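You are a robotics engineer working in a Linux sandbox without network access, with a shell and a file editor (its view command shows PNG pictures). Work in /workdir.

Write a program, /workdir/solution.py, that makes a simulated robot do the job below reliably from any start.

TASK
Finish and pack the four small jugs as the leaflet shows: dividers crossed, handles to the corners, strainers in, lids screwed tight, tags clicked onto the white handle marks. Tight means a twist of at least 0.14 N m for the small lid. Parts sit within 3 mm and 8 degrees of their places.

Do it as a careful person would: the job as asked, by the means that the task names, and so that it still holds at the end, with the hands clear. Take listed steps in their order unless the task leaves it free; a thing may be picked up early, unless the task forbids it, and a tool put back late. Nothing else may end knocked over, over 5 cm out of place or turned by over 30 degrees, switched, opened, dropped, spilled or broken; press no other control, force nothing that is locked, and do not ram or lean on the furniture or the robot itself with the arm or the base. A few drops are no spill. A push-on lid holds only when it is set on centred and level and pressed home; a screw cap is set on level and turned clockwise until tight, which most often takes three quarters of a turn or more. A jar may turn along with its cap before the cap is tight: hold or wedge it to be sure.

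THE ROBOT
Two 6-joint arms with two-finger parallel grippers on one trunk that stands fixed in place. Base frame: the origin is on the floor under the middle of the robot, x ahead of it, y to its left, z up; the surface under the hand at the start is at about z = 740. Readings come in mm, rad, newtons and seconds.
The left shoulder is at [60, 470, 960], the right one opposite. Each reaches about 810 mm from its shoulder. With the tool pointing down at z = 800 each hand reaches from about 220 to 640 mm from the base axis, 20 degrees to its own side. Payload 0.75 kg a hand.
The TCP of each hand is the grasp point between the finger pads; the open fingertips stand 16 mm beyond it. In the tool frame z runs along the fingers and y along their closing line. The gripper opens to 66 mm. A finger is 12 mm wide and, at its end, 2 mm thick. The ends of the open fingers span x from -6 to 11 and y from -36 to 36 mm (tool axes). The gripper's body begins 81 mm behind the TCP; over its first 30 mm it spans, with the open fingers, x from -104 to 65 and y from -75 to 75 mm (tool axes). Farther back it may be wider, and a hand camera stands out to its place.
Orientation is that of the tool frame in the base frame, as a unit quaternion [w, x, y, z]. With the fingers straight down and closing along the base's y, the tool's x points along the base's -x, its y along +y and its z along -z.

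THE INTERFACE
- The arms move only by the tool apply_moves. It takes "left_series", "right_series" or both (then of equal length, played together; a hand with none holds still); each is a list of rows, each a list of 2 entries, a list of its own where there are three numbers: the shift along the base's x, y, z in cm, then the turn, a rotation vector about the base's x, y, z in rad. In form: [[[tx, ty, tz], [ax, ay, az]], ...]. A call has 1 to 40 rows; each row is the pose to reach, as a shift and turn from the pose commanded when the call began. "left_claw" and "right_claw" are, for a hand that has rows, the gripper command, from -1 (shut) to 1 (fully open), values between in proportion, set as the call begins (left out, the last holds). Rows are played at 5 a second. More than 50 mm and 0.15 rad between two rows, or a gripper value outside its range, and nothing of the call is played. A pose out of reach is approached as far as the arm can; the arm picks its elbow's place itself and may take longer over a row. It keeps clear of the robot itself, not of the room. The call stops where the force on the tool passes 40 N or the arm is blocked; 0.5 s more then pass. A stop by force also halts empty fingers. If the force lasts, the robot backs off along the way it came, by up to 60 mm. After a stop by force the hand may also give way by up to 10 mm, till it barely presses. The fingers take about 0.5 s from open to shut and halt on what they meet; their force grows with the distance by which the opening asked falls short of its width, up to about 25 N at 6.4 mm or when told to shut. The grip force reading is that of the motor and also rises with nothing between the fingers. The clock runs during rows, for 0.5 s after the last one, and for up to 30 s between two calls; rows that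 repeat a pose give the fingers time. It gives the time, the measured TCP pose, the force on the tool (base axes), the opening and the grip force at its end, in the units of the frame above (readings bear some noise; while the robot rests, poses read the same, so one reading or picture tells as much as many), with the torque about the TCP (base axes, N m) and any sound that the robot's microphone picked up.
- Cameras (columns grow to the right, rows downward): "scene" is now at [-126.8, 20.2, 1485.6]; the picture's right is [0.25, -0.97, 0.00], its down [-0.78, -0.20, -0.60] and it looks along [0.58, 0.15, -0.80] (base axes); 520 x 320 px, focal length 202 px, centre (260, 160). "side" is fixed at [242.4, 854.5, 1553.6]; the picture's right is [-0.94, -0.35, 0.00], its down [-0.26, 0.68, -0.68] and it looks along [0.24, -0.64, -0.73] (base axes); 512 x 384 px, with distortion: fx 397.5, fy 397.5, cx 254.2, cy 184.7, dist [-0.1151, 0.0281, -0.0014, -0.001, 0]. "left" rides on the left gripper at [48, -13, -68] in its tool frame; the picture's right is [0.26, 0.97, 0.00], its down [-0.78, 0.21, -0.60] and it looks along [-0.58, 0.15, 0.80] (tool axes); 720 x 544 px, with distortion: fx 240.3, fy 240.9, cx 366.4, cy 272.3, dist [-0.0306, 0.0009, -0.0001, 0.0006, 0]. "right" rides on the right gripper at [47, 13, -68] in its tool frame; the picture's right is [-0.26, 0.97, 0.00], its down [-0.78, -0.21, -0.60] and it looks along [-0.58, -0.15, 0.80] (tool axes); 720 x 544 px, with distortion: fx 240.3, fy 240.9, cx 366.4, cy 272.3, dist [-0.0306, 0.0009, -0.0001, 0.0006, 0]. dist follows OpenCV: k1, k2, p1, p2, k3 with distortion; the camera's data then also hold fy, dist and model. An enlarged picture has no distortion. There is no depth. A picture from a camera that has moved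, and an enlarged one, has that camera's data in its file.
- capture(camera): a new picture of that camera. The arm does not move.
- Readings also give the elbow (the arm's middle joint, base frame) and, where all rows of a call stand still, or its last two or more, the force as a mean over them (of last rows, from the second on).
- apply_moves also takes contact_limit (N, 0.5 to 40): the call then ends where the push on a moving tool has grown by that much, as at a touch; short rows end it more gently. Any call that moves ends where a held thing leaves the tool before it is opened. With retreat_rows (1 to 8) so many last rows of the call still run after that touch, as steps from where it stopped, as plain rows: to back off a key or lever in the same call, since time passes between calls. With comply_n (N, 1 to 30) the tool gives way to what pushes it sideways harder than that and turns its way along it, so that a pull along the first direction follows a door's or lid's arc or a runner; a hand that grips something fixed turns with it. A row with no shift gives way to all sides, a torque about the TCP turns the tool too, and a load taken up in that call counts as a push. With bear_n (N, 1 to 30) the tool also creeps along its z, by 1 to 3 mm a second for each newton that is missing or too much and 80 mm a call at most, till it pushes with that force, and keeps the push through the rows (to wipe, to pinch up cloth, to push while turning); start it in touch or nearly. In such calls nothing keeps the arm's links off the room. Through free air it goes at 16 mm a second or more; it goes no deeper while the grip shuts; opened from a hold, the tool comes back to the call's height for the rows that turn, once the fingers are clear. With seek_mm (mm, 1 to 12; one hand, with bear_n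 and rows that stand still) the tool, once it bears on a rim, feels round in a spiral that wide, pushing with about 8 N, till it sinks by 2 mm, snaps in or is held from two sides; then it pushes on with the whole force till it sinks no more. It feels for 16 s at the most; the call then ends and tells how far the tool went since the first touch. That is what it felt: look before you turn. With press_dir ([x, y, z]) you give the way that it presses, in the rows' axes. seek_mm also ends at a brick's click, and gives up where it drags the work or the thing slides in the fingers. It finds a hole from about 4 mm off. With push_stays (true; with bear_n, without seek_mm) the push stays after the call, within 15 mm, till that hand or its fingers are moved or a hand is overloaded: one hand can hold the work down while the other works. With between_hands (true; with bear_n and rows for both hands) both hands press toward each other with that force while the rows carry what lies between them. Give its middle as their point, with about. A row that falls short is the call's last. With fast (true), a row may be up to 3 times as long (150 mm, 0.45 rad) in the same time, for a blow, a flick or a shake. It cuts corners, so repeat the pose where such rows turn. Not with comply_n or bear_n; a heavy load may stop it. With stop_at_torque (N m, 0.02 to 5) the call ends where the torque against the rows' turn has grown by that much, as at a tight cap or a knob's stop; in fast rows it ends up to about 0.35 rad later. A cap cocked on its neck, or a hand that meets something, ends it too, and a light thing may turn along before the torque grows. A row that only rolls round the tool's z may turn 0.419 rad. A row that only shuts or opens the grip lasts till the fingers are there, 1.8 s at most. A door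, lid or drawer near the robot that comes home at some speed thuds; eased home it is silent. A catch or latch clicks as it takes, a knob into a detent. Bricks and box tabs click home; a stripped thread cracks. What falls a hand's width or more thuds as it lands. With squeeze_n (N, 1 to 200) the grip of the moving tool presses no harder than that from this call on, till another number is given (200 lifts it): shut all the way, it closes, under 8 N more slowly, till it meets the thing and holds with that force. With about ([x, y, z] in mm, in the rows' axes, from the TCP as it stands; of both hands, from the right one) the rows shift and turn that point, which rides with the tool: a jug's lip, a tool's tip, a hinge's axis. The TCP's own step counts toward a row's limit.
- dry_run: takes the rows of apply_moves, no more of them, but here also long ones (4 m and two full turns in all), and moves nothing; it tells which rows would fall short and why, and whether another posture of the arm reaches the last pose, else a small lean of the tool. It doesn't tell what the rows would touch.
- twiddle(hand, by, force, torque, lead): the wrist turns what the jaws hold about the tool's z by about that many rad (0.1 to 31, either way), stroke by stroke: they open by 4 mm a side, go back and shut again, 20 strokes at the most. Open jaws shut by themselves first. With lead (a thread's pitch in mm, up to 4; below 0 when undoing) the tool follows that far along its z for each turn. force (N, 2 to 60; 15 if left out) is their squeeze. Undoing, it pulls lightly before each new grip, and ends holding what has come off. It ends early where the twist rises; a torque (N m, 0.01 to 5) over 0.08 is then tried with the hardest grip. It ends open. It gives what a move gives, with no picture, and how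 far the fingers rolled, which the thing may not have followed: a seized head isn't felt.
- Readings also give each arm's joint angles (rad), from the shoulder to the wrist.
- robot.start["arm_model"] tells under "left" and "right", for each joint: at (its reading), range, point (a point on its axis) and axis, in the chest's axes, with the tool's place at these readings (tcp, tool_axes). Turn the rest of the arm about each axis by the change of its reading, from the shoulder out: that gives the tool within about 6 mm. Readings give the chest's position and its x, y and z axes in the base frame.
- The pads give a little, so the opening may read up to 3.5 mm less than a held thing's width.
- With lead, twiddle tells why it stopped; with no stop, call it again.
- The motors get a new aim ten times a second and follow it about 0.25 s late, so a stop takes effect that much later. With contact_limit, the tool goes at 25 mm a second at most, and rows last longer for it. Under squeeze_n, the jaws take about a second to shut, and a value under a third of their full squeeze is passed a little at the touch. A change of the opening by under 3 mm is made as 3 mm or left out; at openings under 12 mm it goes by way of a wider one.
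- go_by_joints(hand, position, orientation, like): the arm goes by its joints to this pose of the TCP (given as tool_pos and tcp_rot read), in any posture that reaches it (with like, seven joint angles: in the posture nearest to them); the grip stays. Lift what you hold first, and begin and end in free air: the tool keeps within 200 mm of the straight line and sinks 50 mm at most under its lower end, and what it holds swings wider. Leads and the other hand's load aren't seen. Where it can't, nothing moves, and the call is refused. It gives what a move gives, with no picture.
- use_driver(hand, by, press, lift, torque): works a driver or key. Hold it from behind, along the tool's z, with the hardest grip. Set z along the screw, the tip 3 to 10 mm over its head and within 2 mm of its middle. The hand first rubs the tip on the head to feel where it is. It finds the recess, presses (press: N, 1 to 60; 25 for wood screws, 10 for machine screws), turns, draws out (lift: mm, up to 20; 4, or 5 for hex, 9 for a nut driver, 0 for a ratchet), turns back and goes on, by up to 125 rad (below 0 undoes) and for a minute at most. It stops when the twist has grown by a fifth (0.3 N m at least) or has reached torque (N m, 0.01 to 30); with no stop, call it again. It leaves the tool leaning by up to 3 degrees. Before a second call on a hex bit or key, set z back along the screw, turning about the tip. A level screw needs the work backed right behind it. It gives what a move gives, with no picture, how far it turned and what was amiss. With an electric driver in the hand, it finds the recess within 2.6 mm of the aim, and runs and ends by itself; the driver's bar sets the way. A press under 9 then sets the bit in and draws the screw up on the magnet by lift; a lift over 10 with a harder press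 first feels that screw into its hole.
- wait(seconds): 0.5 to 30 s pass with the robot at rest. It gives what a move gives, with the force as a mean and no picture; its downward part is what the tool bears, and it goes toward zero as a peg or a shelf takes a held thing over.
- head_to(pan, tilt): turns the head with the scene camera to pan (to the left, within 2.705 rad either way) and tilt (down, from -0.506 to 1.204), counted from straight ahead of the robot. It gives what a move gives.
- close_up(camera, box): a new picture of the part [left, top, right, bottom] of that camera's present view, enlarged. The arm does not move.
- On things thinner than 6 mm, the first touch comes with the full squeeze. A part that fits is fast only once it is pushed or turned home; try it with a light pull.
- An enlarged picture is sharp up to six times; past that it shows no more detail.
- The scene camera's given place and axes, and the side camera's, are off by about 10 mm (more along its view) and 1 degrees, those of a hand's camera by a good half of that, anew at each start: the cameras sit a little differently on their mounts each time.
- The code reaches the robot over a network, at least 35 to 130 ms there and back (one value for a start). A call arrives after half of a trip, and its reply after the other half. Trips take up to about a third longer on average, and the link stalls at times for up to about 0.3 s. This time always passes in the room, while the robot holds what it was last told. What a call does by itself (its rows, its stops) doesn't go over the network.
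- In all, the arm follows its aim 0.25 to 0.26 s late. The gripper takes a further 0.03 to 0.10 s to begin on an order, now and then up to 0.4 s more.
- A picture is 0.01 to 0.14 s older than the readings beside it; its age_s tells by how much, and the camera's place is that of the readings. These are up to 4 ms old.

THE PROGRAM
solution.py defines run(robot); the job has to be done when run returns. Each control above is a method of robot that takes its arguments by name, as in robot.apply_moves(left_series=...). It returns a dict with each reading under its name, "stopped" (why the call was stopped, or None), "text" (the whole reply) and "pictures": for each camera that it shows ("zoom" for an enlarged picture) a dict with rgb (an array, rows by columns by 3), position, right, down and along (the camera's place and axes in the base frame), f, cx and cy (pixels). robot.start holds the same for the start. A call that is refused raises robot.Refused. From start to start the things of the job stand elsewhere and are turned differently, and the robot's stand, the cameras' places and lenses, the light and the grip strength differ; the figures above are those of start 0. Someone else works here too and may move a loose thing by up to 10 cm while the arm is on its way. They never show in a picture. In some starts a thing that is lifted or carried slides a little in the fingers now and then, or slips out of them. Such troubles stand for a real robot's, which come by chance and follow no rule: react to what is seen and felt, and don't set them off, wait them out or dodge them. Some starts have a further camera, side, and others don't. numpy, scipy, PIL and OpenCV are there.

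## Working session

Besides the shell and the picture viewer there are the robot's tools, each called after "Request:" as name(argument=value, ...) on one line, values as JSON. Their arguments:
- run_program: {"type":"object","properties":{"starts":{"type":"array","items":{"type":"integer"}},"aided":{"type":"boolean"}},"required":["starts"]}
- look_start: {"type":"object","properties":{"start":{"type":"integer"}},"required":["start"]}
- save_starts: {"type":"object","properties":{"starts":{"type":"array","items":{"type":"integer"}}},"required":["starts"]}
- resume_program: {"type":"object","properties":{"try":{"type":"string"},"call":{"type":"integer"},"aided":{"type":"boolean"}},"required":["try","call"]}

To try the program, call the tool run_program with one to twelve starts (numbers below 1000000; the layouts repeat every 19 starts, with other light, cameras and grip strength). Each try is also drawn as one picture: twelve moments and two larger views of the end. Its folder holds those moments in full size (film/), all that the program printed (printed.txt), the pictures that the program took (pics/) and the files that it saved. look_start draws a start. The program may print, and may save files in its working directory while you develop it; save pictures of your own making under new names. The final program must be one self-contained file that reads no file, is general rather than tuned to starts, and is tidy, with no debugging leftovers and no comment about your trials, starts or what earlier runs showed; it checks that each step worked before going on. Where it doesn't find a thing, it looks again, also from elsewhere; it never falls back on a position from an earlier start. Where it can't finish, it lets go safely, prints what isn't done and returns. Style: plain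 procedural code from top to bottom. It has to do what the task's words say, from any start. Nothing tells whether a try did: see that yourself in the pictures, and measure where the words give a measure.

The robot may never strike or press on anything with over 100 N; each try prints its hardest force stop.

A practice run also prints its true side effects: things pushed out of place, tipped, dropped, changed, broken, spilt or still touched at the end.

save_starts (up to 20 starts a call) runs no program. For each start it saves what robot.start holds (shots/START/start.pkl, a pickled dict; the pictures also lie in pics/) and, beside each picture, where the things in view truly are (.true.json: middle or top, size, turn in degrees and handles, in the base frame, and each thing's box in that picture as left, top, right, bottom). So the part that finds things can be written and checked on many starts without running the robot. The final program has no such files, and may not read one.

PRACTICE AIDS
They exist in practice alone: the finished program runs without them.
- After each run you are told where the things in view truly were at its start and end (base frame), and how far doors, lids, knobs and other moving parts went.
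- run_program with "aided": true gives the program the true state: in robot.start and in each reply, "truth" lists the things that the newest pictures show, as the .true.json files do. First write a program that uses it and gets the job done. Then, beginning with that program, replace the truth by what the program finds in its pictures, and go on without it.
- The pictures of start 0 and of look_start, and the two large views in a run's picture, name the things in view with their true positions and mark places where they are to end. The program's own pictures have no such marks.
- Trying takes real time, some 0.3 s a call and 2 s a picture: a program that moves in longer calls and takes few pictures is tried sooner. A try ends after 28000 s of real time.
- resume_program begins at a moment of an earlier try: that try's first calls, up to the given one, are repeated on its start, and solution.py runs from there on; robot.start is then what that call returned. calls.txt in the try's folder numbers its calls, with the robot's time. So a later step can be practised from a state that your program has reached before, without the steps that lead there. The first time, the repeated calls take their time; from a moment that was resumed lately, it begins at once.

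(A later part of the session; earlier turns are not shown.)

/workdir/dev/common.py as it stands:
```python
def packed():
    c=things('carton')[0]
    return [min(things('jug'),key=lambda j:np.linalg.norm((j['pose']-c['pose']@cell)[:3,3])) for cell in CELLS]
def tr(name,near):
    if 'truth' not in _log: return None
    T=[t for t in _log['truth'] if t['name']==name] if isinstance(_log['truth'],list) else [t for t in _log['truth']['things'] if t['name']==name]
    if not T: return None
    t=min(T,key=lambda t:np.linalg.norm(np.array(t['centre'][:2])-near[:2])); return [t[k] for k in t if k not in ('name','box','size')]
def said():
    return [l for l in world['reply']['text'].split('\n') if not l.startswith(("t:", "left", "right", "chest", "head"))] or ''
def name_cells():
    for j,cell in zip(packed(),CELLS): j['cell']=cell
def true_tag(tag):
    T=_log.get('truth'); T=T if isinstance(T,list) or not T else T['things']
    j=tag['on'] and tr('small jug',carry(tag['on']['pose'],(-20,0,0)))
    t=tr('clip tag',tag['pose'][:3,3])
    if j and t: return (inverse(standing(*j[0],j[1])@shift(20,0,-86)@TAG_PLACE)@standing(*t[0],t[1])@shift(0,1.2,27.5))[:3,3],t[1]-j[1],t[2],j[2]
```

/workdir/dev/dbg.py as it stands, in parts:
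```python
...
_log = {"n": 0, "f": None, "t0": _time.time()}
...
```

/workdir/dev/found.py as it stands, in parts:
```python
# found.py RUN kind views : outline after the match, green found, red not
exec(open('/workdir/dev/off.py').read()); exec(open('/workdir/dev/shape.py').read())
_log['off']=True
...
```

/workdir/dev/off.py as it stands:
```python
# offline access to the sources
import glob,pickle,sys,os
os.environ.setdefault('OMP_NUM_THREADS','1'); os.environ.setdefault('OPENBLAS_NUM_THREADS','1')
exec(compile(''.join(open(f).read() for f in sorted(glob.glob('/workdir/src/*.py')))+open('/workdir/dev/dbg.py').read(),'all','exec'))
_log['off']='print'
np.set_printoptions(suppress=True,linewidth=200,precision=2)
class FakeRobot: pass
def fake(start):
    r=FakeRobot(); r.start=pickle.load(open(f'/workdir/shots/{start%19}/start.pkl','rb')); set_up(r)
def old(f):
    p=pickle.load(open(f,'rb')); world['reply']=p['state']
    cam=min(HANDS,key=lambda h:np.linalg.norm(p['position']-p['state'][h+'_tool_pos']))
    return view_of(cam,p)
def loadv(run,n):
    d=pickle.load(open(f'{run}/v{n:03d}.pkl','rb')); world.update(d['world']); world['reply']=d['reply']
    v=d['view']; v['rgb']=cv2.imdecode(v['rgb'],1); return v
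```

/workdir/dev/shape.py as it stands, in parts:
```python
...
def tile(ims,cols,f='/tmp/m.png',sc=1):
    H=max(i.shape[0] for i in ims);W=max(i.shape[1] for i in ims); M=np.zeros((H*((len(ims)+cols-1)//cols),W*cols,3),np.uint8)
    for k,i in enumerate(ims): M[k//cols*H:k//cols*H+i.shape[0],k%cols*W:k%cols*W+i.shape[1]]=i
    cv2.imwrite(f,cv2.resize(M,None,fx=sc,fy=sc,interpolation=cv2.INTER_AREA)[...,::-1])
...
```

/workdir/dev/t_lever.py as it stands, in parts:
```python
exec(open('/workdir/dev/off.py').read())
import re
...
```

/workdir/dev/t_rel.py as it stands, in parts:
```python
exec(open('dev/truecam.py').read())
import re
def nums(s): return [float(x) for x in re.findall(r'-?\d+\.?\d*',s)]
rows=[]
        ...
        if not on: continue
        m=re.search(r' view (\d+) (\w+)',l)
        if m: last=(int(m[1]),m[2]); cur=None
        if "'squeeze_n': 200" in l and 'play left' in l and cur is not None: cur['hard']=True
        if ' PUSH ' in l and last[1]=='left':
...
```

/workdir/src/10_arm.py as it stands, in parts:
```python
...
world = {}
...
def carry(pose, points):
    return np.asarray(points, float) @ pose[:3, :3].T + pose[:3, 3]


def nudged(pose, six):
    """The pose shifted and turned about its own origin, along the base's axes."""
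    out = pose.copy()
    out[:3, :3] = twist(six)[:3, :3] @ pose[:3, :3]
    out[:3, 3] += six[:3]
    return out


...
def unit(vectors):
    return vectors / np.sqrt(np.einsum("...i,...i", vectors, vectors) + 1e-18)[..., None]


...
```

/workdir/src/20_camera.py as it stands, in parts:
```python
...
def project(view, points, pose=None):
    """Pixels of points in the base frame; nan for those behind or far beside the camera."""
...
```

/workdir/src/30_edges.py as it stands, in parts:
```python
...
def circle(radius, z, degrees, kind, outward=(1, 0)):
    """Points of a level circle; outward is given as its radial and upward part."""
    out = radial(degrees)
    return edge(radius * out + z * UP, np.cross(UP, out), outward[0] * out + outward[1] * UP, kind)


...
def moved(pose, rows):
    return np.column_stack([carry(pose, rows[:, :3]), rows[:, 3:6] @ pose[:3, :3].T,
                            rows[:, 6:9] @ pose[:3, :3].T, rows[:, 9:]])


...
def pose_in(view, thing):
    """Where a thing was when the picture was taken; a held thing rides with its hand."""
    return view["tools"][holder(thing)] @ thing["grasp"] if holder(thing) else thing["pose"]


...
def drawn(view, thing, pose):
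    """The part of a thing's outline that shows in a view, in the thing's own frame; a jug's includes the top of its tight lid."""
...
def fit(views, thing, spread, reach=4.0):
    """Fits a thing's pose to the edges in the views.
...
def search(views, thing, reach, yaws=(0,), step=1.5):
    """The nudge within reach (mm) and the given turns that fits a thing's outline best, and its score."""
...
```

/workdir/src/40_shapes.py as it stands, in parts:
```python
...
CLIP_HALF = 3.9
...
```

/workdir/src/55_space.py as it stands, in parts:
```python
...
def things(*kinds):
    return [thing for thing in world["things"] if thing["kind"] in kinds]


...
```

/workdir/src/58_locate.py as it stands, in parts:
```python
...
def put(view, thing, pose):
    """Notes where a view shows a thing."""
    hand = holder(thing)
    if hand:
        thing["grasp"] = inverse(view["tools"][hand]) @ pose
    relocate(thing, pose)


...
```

```bash
cd /workdir && cat src/30_edges.py; cat > dev/t_hv.py <<'E'
exec(open('/workdir/dev/off.py').read()); exec(open('/workdir/dev/shape.py').read())
_log['off']=True
ims=[]
for a in sys.argv[1:]:
    run,n=a.split(':'); v=loadv('runs/'+run,int(n)); h=v['camera']; tag=world[h]['held'] or min(things('tag'),key=lambda t:np.linalg.norm((t['pose']-v['pose'])[:3,3]))
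    for _ in range(2):
        P=pose_in(v,tag); nud,_,f=fit([v],tag,(2,2,2,3,3,3),3.5); put(v,tag,nudged(P,nud))
    P=pose_in(v,tag); r=moved(P,drawn(v,tag,P)); px=project(v,r[:,:3]); px=px[0] if isinstance(px,tuple) else px
    c=project(v,carry(P,[(0,0,-6)])); c=(c[0] if isinstance(c,tuple) else c)[0]; R=int(v['f']*17/np.linalg.norm((P-v['pose'])[:3,3])) if 'f' in v else 130
    S=440/(2*R); M=np.array([[S,0,220-S*c[0]],[0,S,220-S*c[1]]]); im=cv2.warpAffine(v['rgb'],M,(440,440),flags=cv2.INTER_CUBIC)
    im=np.clip(im*1.6,0,255).astype(np.uint8)
    for p in px: cv2.circle(im,(int(round((S*p[0]+M[0,2])*8)),int(round((S*p[1]+M[1,2])*8))),8,(0,255,0),-1,cv2.LINE_AA,3)
    cv2.putText(im,'%s %.2f'%(a[4:],f),(5,20),0,.55,(255,255,0),1); ims.append(im)
tile(ims,3,sc=1)
E
grep -n "def project" -A12 src/20_camera.py; grep -B1 "hold tag" runs/059_start52/log.txt | grep view | head -3;  grep -B1 "hold tag" runs/059_start29/log.txt | grep view | head -3; grep -B1 "hold tag" runs/059_start54/log.txt | grep view | head -6
```

```text
# ---------------------------------------------------------------- fitting outlines to pictures

# For each kind of edge, the ways in which the colour inside may differ from that outside.
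BRIGHTER, YELLOWER, GREYER = (0.58, 0.58, 0.58), (0.15, 0.65, -0.75), (-0.75, 0.45, 0.48)
DARKER, REDDER, BLUER = (-0.58, -0.58, -0.58), (0.8, -0.45, -0.4), (-0.1, -0.6, 0.8)
EDGE_KINDS = {"dark": (DARKER, DARKER), "bright": (BRIGHTER, BRIGHTER), "card": (YELLOWER, YELLOWER),
              "card top": (BRIGHTER, YELLOWER), "grey": (GREYER, GREYER), "grey top": (BRIGHTER, GREYER),
              "pink": ((0.8, 0.4, 0.45), BLUER), "red": (REDDER, REDDER), "any": (BRIGHTER, DARKER),
              "yellow": ((0.5, 0.35, -0.8), YELLOWER), "clip": ((0.5, 0.35, -0.8), (0.1, -0.1, -0.99))}


def edge(points, along, outward, kind):
    """Rows of an outline: point, direction, the way out of the thing, and the two colour steps."""
    points = np.atleast_2d(points)
    return np.column_stack([np.broadcast_to(part, points.shape)
                            for part in (points, along, outward, *EDGE_KINDS[kind])])


def segment(start, end, outward, kind, spacing):
    start, end = np.array(start, float), np.array(end, float)
    count = max(1, int(round(np.linalg.norm(end - start) / spacing)))
    return edge(start + np.outer((np.arange(count) + 0.5) / count, end - start), unit(end - start), outward, kind)


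def polygon(corners, kind, spacing, outward=1):
    """The edges of a level face whose corners go round anticlockwise."""
    corners = np.array(corners, float)
    return np.concatenate([segment(a, b, outward * unit(np.cross(b - a, UP)), kind, spacing)
                           for a, b in zip(corners, np.roll(corners, -1, 0))])


def rectangle(x, y, z):
    return [(x[0], y[0], z), (x[1], y[0], z), (x[1], y[1], z), (x[0], y[1], z)]


def radial(degrees):
    angles = np.radians(np.atleast_1d(degrees))
    return np.column_stack([np.cos(angles), np.sin(angles), 0 * angles])


def circle(radius, z, degrees, kind, outward=(1, 0)):
    """Points of a level circle; outward is given as its radial and upward part."""
    out = radial(degrees)
    return edge(radius * out + z * UP, np.cross(UP, out), outward[0] * out + outward[1] * UP, kind)


def flanks(profile, eye, kind, spacing):
    """The two side outlines of a turned shape, given as (z, radius) pairs."""
    profile = np.array(profile, float)
    z = np.arange(profile[0, 0] + spacing / 2, profile[-1, 0], spacing)
    radius = np.interp(z, *profile.T)
    slope = (np.interp(z + 1, *profile.T) - np.interp(z - 1, *profile.T)) / 2
    cosine = (radius + slope * (eye[2] - z)) / max(np.hypot(*eye[:2]), 1e-3)
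    shown = np.abs(cosine) < 0.97
    z, radius, slope = z[shown, None], radius[shown, None], slope[shown, None]
    rows = []
    for side in (1, -1):
        out = radial(np.degrees(np.arctan2(eye[1], eye[0]) + side * np.arccos(cosine[shown])))
        points, normal = radius * out + z * UP, out - slope * UP
        rows.append(edge(points, unit(np.cross(normal, points - eye)), normal, kind))
    return np.concatenate(rows)


def moved(pose, rows):
    return np.column_stack([carry(pose, rows[:, :3]), rows[:, 3:6] @ pose[:3, :3].T,
                            rows[:, 6:9] @ pose[:3, :3].T, rows[:, 9:]])


def hull(points):
    """A convex solid: its planes, the corners of its faces, and the middle and radius of a ball round it."""
    skin = ConvexHull(np.array(points, float))
    middle = (skin.min_bound + skin.max_bound) / 2
    return (np.unique(skin.equations.round(4), axis=0), skin.points[skin.simplices], middle,
            np.linalg.norm(skin.points - middle, axis=1).max())


def dotted(solids, spacing):
    """Points all over the surfaces of solids."""
    faces = np.concatenate([solid[1] for solid in solids])
    dots = [faces.reshape(-1, 3)]
    for face in faces:
        count = int(1.5 * np.linalg.norm(face - np.roll(face, 1, 0), axis=1).max() / spacing) + 1
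        a, b = np.array(np.triu_indices(count + 1)) / count
        dots.append(np.c_[a, b - a, 1 - b] @ face)
    dots = np.concatenate(dots)
    return dots[np.unique((dots / spacing).round() @ (1, 1e3, 1e6), return_index=True)[1]]


def box(low, high):
    return hull(list(itertools.product(*zip(low, high))))


def turned(*profile, angles=range(0, 360, 20)):
    """A convex solid with a profile of (z, radius) pairs."""
    return hull(np.concatenate([radius * radial(angles) + z * UP for z, radius in profile]))


def blocked(solids, pose, eye, points, grown):
    """Which lines of sight meet one of the solids, these being grown by so many mm."""
    eye, way = carry(inverse(pose), eye), (points - eye) @ pose[:3, :3]
    length = np.sqrt(np.einsum("ij,ij->i", way, way))
    hit = np.zeros(len(points), bool)
    for planes, _, middle, radius in solids:
        near = (way @ (middle - eye) / length) ** 2 > (middle - eye) @ (middle - eye) - (radius + 2) ** 2
        if near.any():
            closing = planes[:, :3] @ way[near].T + 1e-9
            crossing = (grown - planes[:, :3] @ eye - planes[:, 3])[:, None] / closing
            enter = np.where(closing < 0, crossing, 0).max(0)
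            hit[near] |= enter < np.minimum(np.where(closing > 0, crossing, 1).min(0), 1 - 0.5 / length[near])
    return hit


def holder(thing):
    return next((hand for hand in HANDS if world[hand]["held"] is thing), None)


def pose_in(view, thing):
    """Where a thing was when the picture was taken; a held thing rides with its hand."""
    return view["tools"][holder(thing)] @ thing["grasp"] if holder(thing) else thing["pose"]


def in_sight(view, thing, pose, points):
    """Which points of a thing are in the picture, and hidden neither by things nor by the fingers."""
    eye = view["pose"][:3, 3]
    pixels = project(view, points)
    shown = ((pixels > 4) & (pixels < view["size"] - 5)).all(1)
    if thing["kind"] == "fingers":
        return shown
    for other in world["things"]:
        if other is not thing:
            shown &= ~blocked(SOLIDS[other["kind"]], pose_in(view, other), eye, points, -0.3)
    for hand in HANDS:
        for solids, place in hand_solids(view["tools"][hand], view["gaps"][hand], hand != view["camera"]):
            shown &= ~blocked(solids, place, eye, points, 0.5)
    return shown & ~blocked(SOLIDS[thing["kind"]], pose, eye, points, -0.8)


def drawn(view, thing, pose):
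    """The part of a thing's outline that shows in a view, in the thing's own frame; a jug's includes the top of its tight lid."""
    eye = carry(inverse(pose), view["pose"][:3, 3])
    rows = finger_outline(view["gaps"][view["camera"]]) if thing["kind"] == "fingers" else OUTLINES[thing["kind"]](eye)
    rows = rows[in_sight(view, thing, pose, carry(pose, rows[:, :3]))]
    for lid in world["things"]:
        if lid["on"] is thing and lid.get("tight"):
            seat = inverse(thing["pose"]) @ lid["pose"]
            top = drawn(view, lid, pose @ seat)
            rows = np.r_[rows, moved(seat, top[(top[:, 0] > -30) & (top[:, 2] >= CAP_TOP)])]
    return rows


def in_picture(view, rows):
    """Pixels of an outline, and the directions in the picture that lead out of the thing."""
    pixels = project(view, rows[:, :3])
    along = unit(project(view, rows[:, :3] + 0.2 * rows[:, 3:6]) - pixels)
    across = along[:, ::-1] * [1, -1]
    outward = project(view, rows[:, :3] + 0.2 * rows[:, 6:9]) - pixels
    return pixels, across * np.where((across * outward).sum(1, keepdims=True) < 0, -1, 1)


def colour_slopes(view, blur):
    """How the colours change to the right and downward, relative to the brightness around."""
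    if view.get("blur") != blur:
        rgb = view["rgb"].astype(np.float32)
        level = cv2.GaussianBlur(rgb.mean(2), (0, 0), 6 + 2 * blur)[..., None] + 40
        rgb = cv2.GaussianBlur(rgb, (0, 0), blur)
        view["slopes"] = [cv2.Sobel(rgb, -1, dx, 1 - dx) * ((0.6 + blur) / 4) / level for dx in (1, 0)]
        view["blur"] = blur
    return view["slopes"]


def slopes_at(view, pixels, blur):
    where = np.nan_to_num(pixels, nan=-9).astype(np.float32)
    return [cv2.remap(slope, where, None, cv2.INTER_LINEAR) for slope in colour_slopes(view, blur)]


def edge_strength(view, pixels, across, rows, blur):
    """For pixels (outline point, trial, 2), the size of a colour step of the right kind and direction."""
    right, down = slopes_at(view, pixels, blur)
    x, y = across[..., :1].astype(np.float32), across[..., 1:].astype(np.float32)
    step, sideways = -(right * x + down * y), right * y - down * x
    size = np.sqrt((step ** 2).sum(-1))
    kind = (step @ rows[:, 9:].reshape(-1, 2, 3).transpose(0, 2, 1).astype(np.float32)).max(-1)
    straight = size ** 2 / (size ** 2 + (sideways ** 2).sum(-1) + 1e-5)
    return size, np.clip(5 * (kind / (size + 1e-4) - 0.1), 0, 1) * straight ** 2


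def nearest_edges(view, rows, reach):
    """For each outline point, how far out (pixels) the best fitting edge lies, and how sure that is."""
    pixels, across = in_picture(view, rows)
    offsets = np.arange(-np.ceil(reach) - 1, np.ceil(reach) + 1.1, 0.5)
    size, fitting = edge_strength(view, pixels[:, None] + offsets[:, None] * across[:, None], across[:, None], rows, 0.8)
    peak = (size[:, 2:-2] >= size[:, 1:-3]) & (size[:, 2:-2] > size[:, 3:-1])
    sure = (fitting * np.clip((size - 0.02) / (size + 0.05), 0, 1))[:, 2:-2] * peak
    best = (sure * np.exp(-(offsets[2:-2] / reach) ** 2)).argmax(1)
    each = np.arange(len(rows))
    before, at, after = (size[each, best + k] for k in (0, 2, 4))
    finer = np.clip(0.5 * (before - after) / np.minimum(before - 2 * at + after, -1e-6), -0.5, 0.5)
    return pixels, across, offsets[best + 2] + finer, sure[each, best]


def fit(views, thing, spread, reach=4.0):
    """Fits a thing's pose to the edges in the views.

    spread: how unsure its shift (mm) and turn (degrees) are; reach: how far to look for edges (mm).
    Gives the nudge, its information matrix and the share of the outline that was found; of a loose divider's ends, if less.
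    """
    prior = np.diag(np.array(spread, float) ** -2)
    nudge = np.zeros(6)
    for part in (1, 1, 0.7, 0.5, 0.35, 0.25, 0.2, 0.2):
        matches = []
        for view in views:
            pose = nudged(pose_in(view, thing), nudge)
            rows = drawn(view, thing, pose)
            if len(rows) > 3:
                scale = view["focus"][0] / np.median(np.linalg.norm(carry(pose, rows[:, :3]) - view["pose"][:3, 3], axis=1))
                near = max(reach * part * scale, 1.5, 0.6 * scale)
                pixels, across, offset, sure = nearest_edges(view, moved(pose, rows), near)
                steps = [project(view, carry(nudged(pose, 0.1 * one), rows[:, :3])) for one in np.eye(6)]
                slope = np.nan_to_num(np.column_stack([((step - pixels) * across).sum(1) / 0.1 for step in steps]))
                sizes = np.full((len(rows), 2), (near, max(0.5, 0.25 * scale)))
                matches.append(np.column_stack([slope, offset, sure, sizes, np.abs(rows[:, 3]) < 0.5]))
        if not matches:
            return np.zeros(6), 0 * prior, 0.0
        slope, (offset, sure, near, noise, crosswise) = np.concatenate(matches)[:, :6], np.concatenate(matches)[:, 6:].T
        change = np.zeros(6)
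        for narrowing in (1, 0.6, 0.4, 0.4):
            weight = 0.3 * sure / noise ** 2 / (1 + ((offset - slope @ change) / (narrowing * near)) ** 2) ** 2
            information = slope.T * weight @ slope
            change = np.linalg.solve(information + prior, slope.T @ (weight * offset) - prior @ nudge)
        nudge += change
    found = (sure > 0.15) & (np.abs(offset - slope @ change) < 0.7 * near)
    trace("fit", thing["kind"], [v.get("n") for v in views], nudge, "sd", np.sqrt(np.diag(np.linalg.inv(information + prior))), "found %d/%d" % (found.sum(), len(found)))  # DBG
    share = found.sum() / max(len(found), 15)
    if "divider" in thing["kind"] and thing["on"] is None and not holder(thing):
        share = min(share, found @ crosswise / max(crosswise.sum(), 10))
    return nudge, information, share


def scores(view, thing, pose, shifts, blur):
    """How well the outline fits when the pose is shifted by each of the shifts."""
    rows = moved(pose, drawn(view, thing, pose))
    if len(rows) < 8:
        return np.zeros(len(shifts))
    rows = rows[::len(rows) // 100 + 1]
    across = in_picture(view, rows)[1]
    size, fitting = edge_strength(view, project(view, rows[:, None, :3] + shifts), across[:, None], rows, blur)
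    return (fitting * size / (size + 0.12)).sum(0) / max(len(rows), 20)


def search(views, thing, reach, yaws=(0,), step=1.5):
    """The nudge within reach (mm) and the given turns that fits a thing's outline best, and its score."""
    grid = np.arange(-np.ceil(reach / step), np.ceil(reach / step) + 1) * step
    shifts = np.array([(x, y, 0) for x in grid for y in grid if np.hypot(x, y) <= reach + step / 2])
    best = (np.zeros(6), -1.0)
    for yaw in yaws:
        total = 0
        for view in views:
            pose = pose_in(view, thing) @ turn("z", yaw)
            scale = view["focus"][0] / np.linalg.norm(pose[:3, 3] - view["pose"][:3, 3])
            total = total + scores(view, thing, pose, shifts, max(0.8, round(0.4 * step * scale)))
        total = total / len(views) * (1 - 0.1 * (shifts ** 2).sum(1) / reach ** 2)
        if total.max() > best[1]:
            best = (np.r_[shifts[total.argmax()], 0, 0, yaw], total.max())
    trace("search", thing["kind"], best[0], float(best[1]))  # DBG
    return best
13:def project(view, points, pose=None):
14-    """Pixels of points in the base frame; nan for those behind or far beside the camera."""
15-    seen = carry(inverse(view["pose"] if pose is None else pose), points)
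16-    flat = seen[..., :2] / np.maximum(seen[..., 2:], 1e-6)
17-    square = np.minimum((flat ** 2).sum(-1, keepdims=True), 10.0)
18-    k1, k2, p1, p2, _ = view["dist"]
19-    bent = (flat * (1 + k1 * square + k2 * square ** 2 + 2 * flat @ [[p2], [p1]]) + square * [p2, p1])
20-    return np.where(square < 6, bent * view["focus"] + view["centre"], np.nan)
21-
22-
23-def sight(view, pixels):
24-    """Directions of pixels in the camera's own axes."""
25-    flat = (np.asarray(pixels, float).reshape(-1, 2) - view["centre"]) / view["focus"]
```

```bash
cd /workdir && sed -i "s/R=int(v\['f'\]\*17.*$/R=v['focus'][0]*17\/np.linalg.norm((P-v['pose'])[:3,3])/" dev/t_hv.py && python dev/t_hv.py 059_start47:235 059_start52:192 059_start54:205 059_start29:189 059_start47:219 059_start29:205 059_start54:217 059_start54:218 059_start47:232
```

```text
(no output)
```

View /tmp/m.png

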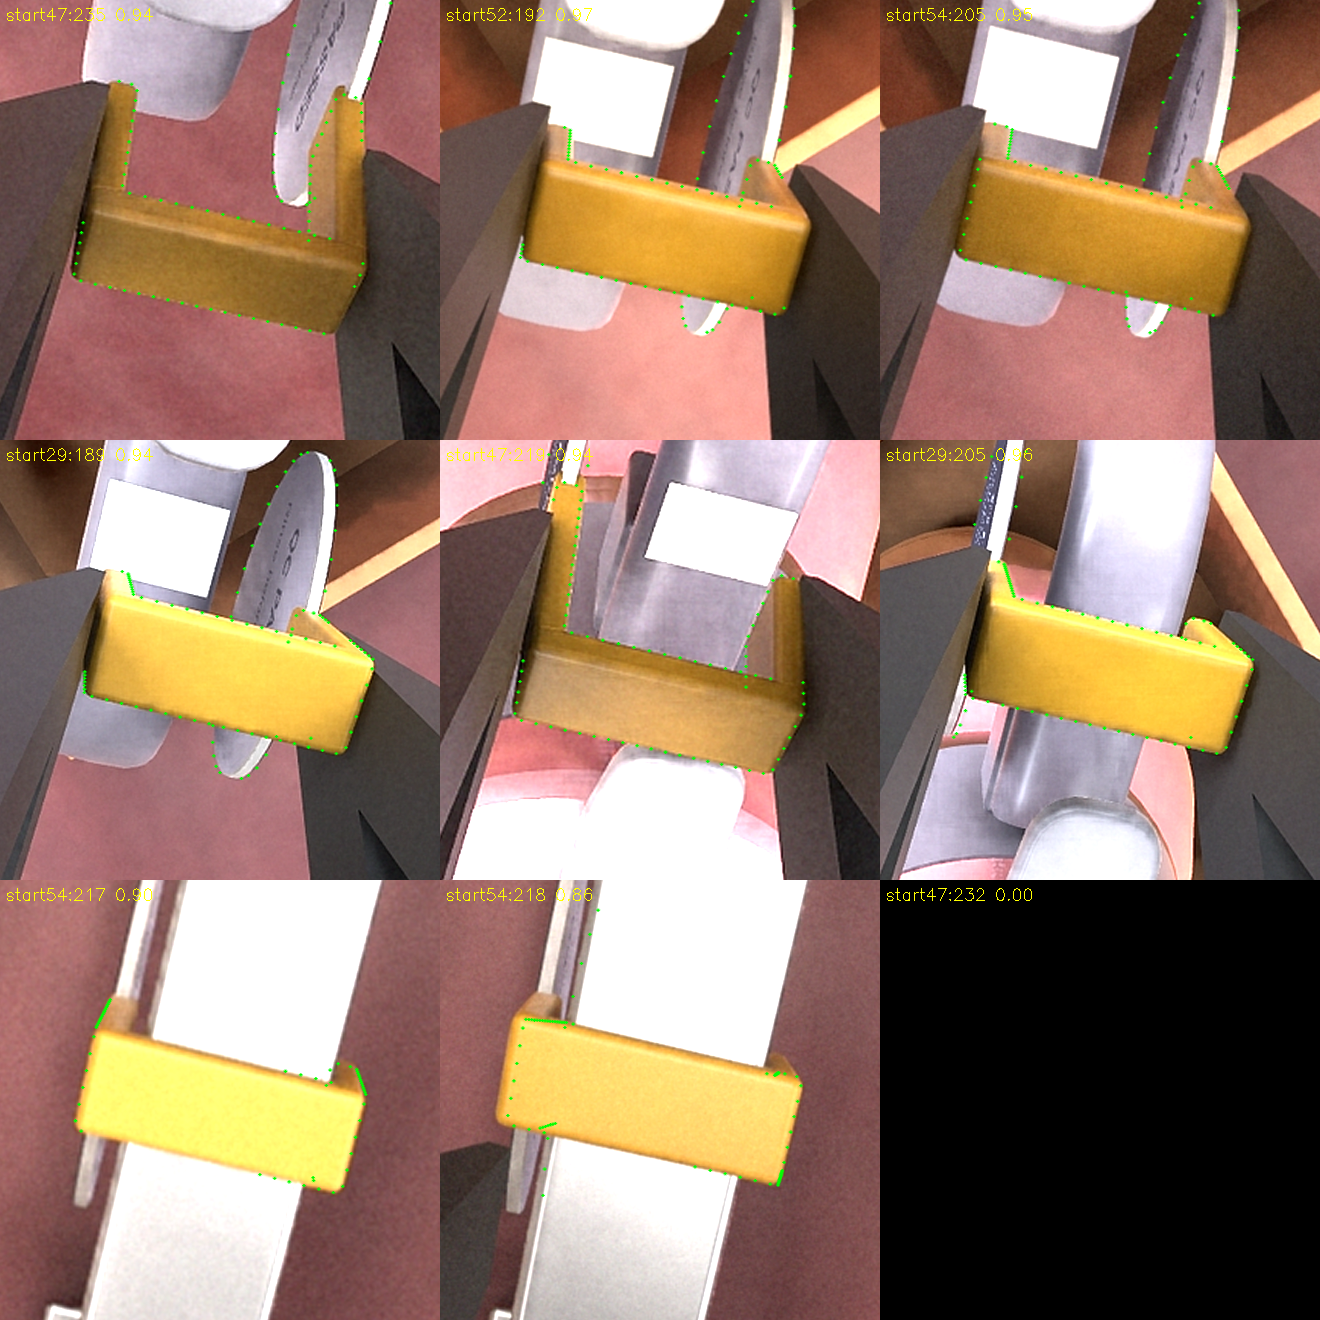

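```bash
cd /workdir && cat > dev/t_inset.py <<'E'
exec(open('dev/truecam.py').read())
import re
def nums(s): return [float(x) for x in re.findall(r'-?\d+\.?\d*',s)]
V=[(0,0),(0.2,0),(0.2,0.15),(0.35,0.15),(0.35,0.3)]
P0=CLIP_PROFILE.copy(); out=[]
for run in sys.argv[1:]:
    L=open(run+'/log.txt').read().split('\n'); on=False; last=None; recs=[]; cur=None; hold=None
    for l in L:
        if ' STEP ' in l: on=' tag ' in l; cur=None; first=True
        if not on: continue
        m=re.search(r' view (\d+) (\w+)',l)
        if m: last=(int(m[1]),m[2]); cur=None
        if 'hold tag' in l: hold=last[0]
        if "'squeeze_n': 200" in l and 'play left' in l and cur is not None: cur['hard']=True
        if ' PUSH ' in l and last[1]=='left':
            if cur is None:
                cur=dict(view=hold,P=[],hard=False)
                if first: recs.append(cur)
                first=False
            n=nums(l.split('PUSH')[1]); cur['P'].append((n[:3],n[3:6],'True' in l,cur['hard']))
    for r in recs:
        if not r['hard']: continue
        soft=[p for p in r['P'] if not p[3]][-1][1][2]; zs=[]
        for w,x in V:
            CLIP_PROFILE=P0.copy(); CLIP_PROFILE[:,0]-=np.sign(P0[:,0])*w*(abs(P0[:,0])>10); CLIP_HALF=3.9-x
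            v=loadv(run,r['view']); tag=world['left']['held']
            for _ in range(2):
                P=pose_in(v,tag); nud,_,f=fit([v],tag,(2,2,2,3,3,3),3.5); put(v,tag,nudged(P,nud))
            zs.append(tag['pose'][2,3])
        ray=unit((v['pose']-tag['pose'])[:3,3])[2]
        out.append([ray,soft]+[soft+z-zs[0] for z in zs[1:]])
out=np.array(out)
for m in (out[:,0]>0.85,out[:,0]<=0.85): print(m.sum(),'mean',out[m].mean(0),'sd',out[m].std(0),'min',out[m].min(0))
E
time python dev/t_inset.py runs/055_* runs/058_* runs/059_*
```

```text
29 mean [ 0.96 -0.53  0.15  0.97  1.55  2.08] sd [0.01 0.77 0.68 0.77 0.68 0.91] min [ 0.94 -2.36 -1.1  -0.41 -0.12  0.64]
43 mean [ 0.65 -0.76 -0.4  -0.03  0.28  0.74] sd [0.03 0.85 0.92 0.84 0.92 0.92] min [ 0.53 -3.07 -3.16 -2.51 -2.03 -1.62]
real	0m53.371s
user	0m51.544s
sys	0m1.678s
```

```bash
cd /workdir && cat dev/full.py mk.py; grep -n "CLIP_HALF\|CLIP_PROFILE" src/*.py | cut -c1-60; cat src/90_job.py; cat src/68_carton.py
```

```text
import traceback as _tb
def report():
    """true state, where the aid gives it"""
    T=_log.get('truth')
    if T: trace('TRUTH',*[(t['name'][-5:],t['centre'],t['yaw'],t['tilt']) for t in (T if isinstance(T,list) else T['things'])])
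def run(robot):
    d=begin(robot); to_do=steps(); first=world.get('step',_FIRST if d else 0)
    if d and 'step' not in world and first>=9:
        name_cells()
    for t in world['things']: t.setdefault('from',t['pose'])
    for j in things('jug'):
        if 'cell' in j: j['cell']=min(CELLS,key=lambda c:np.abs(c-j['cell']).sum())
    try:
        for k,(name,*step) in enumerate(to_do):
            if k<first or k in _SKIP: continue
            if k>=_LAST: break
            trace('STEP',k,name,'real %d'%(_time.time()-_log['t0']),'cpu %d'%_time.process_time(),'MB %d'%(__import__('resource').getrusage(0).ru_maxrss/1024))
            attempt(*step); world['step']=k+1; checkpoint('s%02d'%(k+1))
        print('done',int(world['reply']['t']))
    except (Trouble,robot.Refused) as t:
        print('STOPPED at',k,name,t); trace('STOPPED',_tb.format_exc())
    except Exception:
        print('CRASH at',k,name,_tb.format_exc()[-600:]); trace('CRASH',_tb.format_exc()); return
    leave(); trace('END','real %d'%(_time.time()-_log['t0']),'cpu %d'%_time.process_time(),'MB %d'%(__import__('resource').getrusage(0).ru_maxrss/1024))
import os as _os
_FIRST,_LAST,_SKIP=13,99,()
#!/usr/bin/env python
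"""mk.py main.py [checkpoint.pkl] : dev build;  mk.py final : final build"""
import sys,glob,base64,pickle,re
src=''.join(open(f).read() for f in sorted(glob.glob('src/*.py')))
if sys.argv[1]=='final':
    out=''.join(l for l in src.splitlines(True) if not l.rstrip().endswith('# DBG'))
else:
    out=src+open('dev/dbg.py').read()+open('dev/common.py').read()
    extra=[a for a in sys.argv[2:] if '=' in a]; sys.argv=[a for a in sys.argv if '=' not in a]
    if len(sys.argv)>2:
        b=open(sys.argv[2],'rb').read(); out+='_RESUME=%r\n'%base64.b64encode(b).decode(); print('resume at call',pickle.loads(b)['call'])
    out+=open(sys.argv[1]).read()+''.join(e+'\n' for e in extra)
compile(out,'solution.py','exec'); open('solution.py','w').write(out); print(len(out.splitlines()),'lines')
src/40_shapes.py:52:CLIP_HALF = 3.9
src/40_shapes.py:53:CLIP_PROFILE = np.array([(10.5, 0), (10.
src/40_shapes.py:131:    rows, ends, near = [], np.roll(CLIP
src/40_shapes.py:132:    normals, kind = unit((ends - CLIP_P
src/40_shapes.py:133:    shown = ((eye[1:] - CLIP_PROFILE) *
src/40_shapes.py:134:    for k, (a, b) in enumerate(zip(CLIP
src/40_shapes.py:135:        for x in (CLIP_HALF, -CLIP_HALF
src/40_shapes.py:137:                rows.append(segment((x,
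src/40_shapes.py:139:            rows.append(segment((-CLIP_


# ---------------------------------------------------------------- the job

def recover():
    """Sees what the hands still hold, lifts them clear, and looks for what they have lost."""
    lost = []
    for hand in HANDS:
        world["reply"] = world["robot"].wait(seconds=0.5)
        thing = world[hand]["held"]
        if thing and not fits_grip(hand, thing):
            world[hand]["held"] = None
            lost.append((hand, thing))
        elif thing and thing["kind"] == "lid" and thing["on"]:
            release_lid(thing)
        elif thing and (thing["kind"] == "carton" or thing["on"]):
            let_go(hand, WIDTHS[thing["kind"]][1], 60)
        if world[hand]["held"] is None and gap(hand) < 20:
            grip(hand, 24)
        go(hand, clear_above(hand, tool(hand)), 10)
    for hand, thing in lost:
        if thing["on"] is None:
            relocate(thing, standing(*thing["pose"][:2, 3], TABLE + TOPS[thing["kind"]][1], yaw_of(thing["pose"])))
            in_place(hand, thing)
    thing = world["right"]["held"]
    if thing and "divider" not in thing["kind"]:
        set_down("right", thing["from"])
    if world["right"]["held"] is None:
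        rest("right")


def attempt(step, *arguments):
    """Does a step; after a trouble it puts the arms in order and tries again, three times in all."""
    for tries in range(3):
        try:
            if tries:
                recover()
            return step(*arguments)
        except Trouble as trouble:
            print("Trouble:", trouble)
            trace("TROUBLE", trouble)  # DBG
    raise Trouble("three tries have failed")


def put_back(hand):
    if world[hand]["held"]:
        set_down(hand, world[hand]["held"]["from"])


def put_below(hand):
    thing = world[hand]["held"]
    if thing:
        lower(hand, shift(z=TABLE + TOPS[thing["kind"]][1] - thing["pose"][2, 3]) @ tool(hand))
        let_go(hand, WIDTHS[thing["kind"]][1], 60)


def leave():
    """Sets down what the hands hold, where it came from or else on what is below, and takes them away from the work."""
    for hand, step in itertools.product(HANDS, (put_back, put_below, rest)):
        try:
            step(hand)
        except (Trouble, world["robot"].Refused) as trouble:
            print("Trouble:", trouble)


def steps():
    """The steps of the job in their order: what each one is called, its function and its arguments."""
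    def each(name, step, arguments=CELLS):
        return [("%s %d" % (name, k + 1), step, argument) for k, argument in enumerate(arguments)]

    return ([("finding the parts", lambda: take_stock(calibrate())),
             ("carton within reach", draw_carton_near),
             ("divider", lambda: put_divider(things("divider")[0])),
             ("cross divider", lambda: put_divider(things("cross divider")[0])),
             ("carton within reach", draw_carton_near)]
            + each("jug", put_jug) + each("strainer", put_strainer) + each("lid", put_lid)
            + each("tag", put_tag, (1, 2, 3, 4)) + each("last look at jug", lambda cell: centre(jug_in(cell), 1.6)))


def run(robot):
    set_up(robot)
    to_do = steps()
    try:
        while to_do:
            attempt(*to_do[0][1:])
            to_do.pop(0)
    except (Trouble, robot.Refused) as trouble:
        print("Stopped: %s. Not done: %s." % (trouble, ", ".join(step[0] for step in to_do)))
    leave()


# ---------------------------------------------------------------- the carton

# The cells in the order of filling, farthest from the left arm first, as places in the carton.
CELLS = [standing(CELL * x, CELL * y, FLOOR, np.degrees(np.arctan2(-y, -x))) for x, y in ((1, -1), (1, 1), (-1, -1), (-1, 1))]
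FARTHEST = 562.0                # from the left shoulder to a jug whose lid the upright tool reaches


def the_carton():
    return things("carton")[0]


def overreach(pose):
    """By how much a cell of the carton at this pose is too far away."""
    return max(np.linalg.norm((pose @ cell)[:2, 3] - world["left"]["shoulder"][:2]) for cell in CELLS) - FARTHEST


def pulls(carton):
    """Short, free shifts of the carton toward the left arm, the best first."""
    others = cKDTree(np.concatenate([carry(thing["pose"], DOTS[thing["kind"]]) for thing in world["things"]
                                     if not rests_on(thing, carton)]))
    walls = carry(carton["pose"], LOAD_DOTS["carton"])

    def free(way):
        return others.query(walls + way, distance_upper_bound=20)[0].min()

    options, least = [], min(6, free(0) - 1)
    for heading in radial(range(70, 220, 10)):
        for length in range(8, 170, 5):
            over, spare = overreach(shift(*length * heading) @ carton["pose"]), free(length * heading)
            if spare < least:
                break
            if over < overreach(carton["pose"]) - 3:
                cost = length + 5 * max(0, over + 10) + 100 * (over > 0) + 60 * (length > 45) + 8 * max(0, 15 - spare)
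                options.append((cost, length * heading))
    return [way for _, way in sorted(options, key=lambda option: option[0])]


def draw_carton_near():
    """Slides the carton toward the left arm by its wall, if a cell is out of that arm's reach."""
    carton = the_carton()

    def plan():
        for way in pulls(carton)[:12:3]:
            def off_centre(grasp):
                return abs(np.cross(unit(way), (carton["pose"] @ grasp)[:3, 3] - carton["pose"][:3, 3])[2]) / 15

            best = best_grasp("left", carton, carton["pose"], [shift(*way) @ carton["pose"]], 50, off_centre)
            if best[0] < np.inf:
                return best
        return np.inf, None, None

    for _ in range(2):
        if world["left"]["held"] or overreach(carton["pose"]) < -5 or plan()[0] == np.inf:
            return
        goal, height = pick("left", carton, plan), carton["pose"][2, 3]
        go("left", holding("left", goal), 6)
        relocate(carton, shift(z=height - carton["pose"][2, 3]) @ carton["pose"])
        let_go("left", 20, 90)
        in_place("left", carton)
        trace("PULLED", between(goal, carton["pose"]), float(overreach(carton["pose"])))  # DBG


def place_of(thing):
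    """Where a jug or a divider is to stand."""
    return the_carton()["pose"] @ thing["cell"]


def plan_in_carton(thing):
    return best_grasp("left", thing, thing["pose"], [place_of(thing)], WALL_TOP + 8 if thing["on"] is None else 12)


def release_in_carton(thing):
    relocate(thing, shift(z=place_of(thing)[2, 3] - thing["pose"][2, 3]) @ thing["pose"])
    thing["on"] = the_carton()
    let_go("left", WIDTHS[thing["kind"]][1], 85)


def stand(thing):
    """Lets the held jug or divider down on its place from just above it."""
    foot = thing["grasp"][:3, 3]
    servo("left", holding("left", place_of(thing) @ shift(1, 0, 10)), foot)
    settle("left", holding("left", place_of(thing) @ shift(z=5)), 0.8, foot, 10, 3.5)
    trace("LEFT", between(place_of(thing), thing["pose"]))  # DBG
    release_in_carton(thing)


def off_place(thing):
    """Looks from above at a jug or a divider in the carton; gives how far it is off, 8 degrees counting as 3 mm."""
    away = (tool("left") - thing["pose"])[:3, 3]
    if np.hypot(*away[:2]) > 70 or away[2] < TOPS[thing["kind"]][0] + 45:
        cost, grasp, _ = plan_in_carton(thing)
        if cost == np.inf:
            raise Trouble("a %s in the carton is out of reach" % thing["kind"])
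        travel("left", above("left", thing["pose"] @ grasp, 85), WIDTHS[thing["kind"]][1])
    in_place("left", the_carton())
    in_place("left", thing)
    off = inverse(place_of(thing)) @ thing["pose"]
    trace("OFF", thing["kind"], off[:3, 3], float(yaw_of(off)))  # DBG
    return max(np.hypot(*off[:2, 3]), np.hypot(*(off @ shift(-20))[:2, 3] + (20, 0)), off[2, 3] - 3, abs(yaw_of(off)) * 3 / 8)


def centre(thing, within):
    """Measures how a jug or a divider stands in the carton, and sets it right where it is off."""
    for attempt in range(5):
        if not holder(thing):
            if off_place(thing) < within + (2.8 - within) * attempt / 4:
                return
            pick("left", thing, lambda: plan_in_carton(thing))
            go("left", above("left", tool("left"), 12), 4)
        check_hold("left")
        stand(thing)
    raise Trouble("a %s does not stay on its place" % thing["kind"])
```

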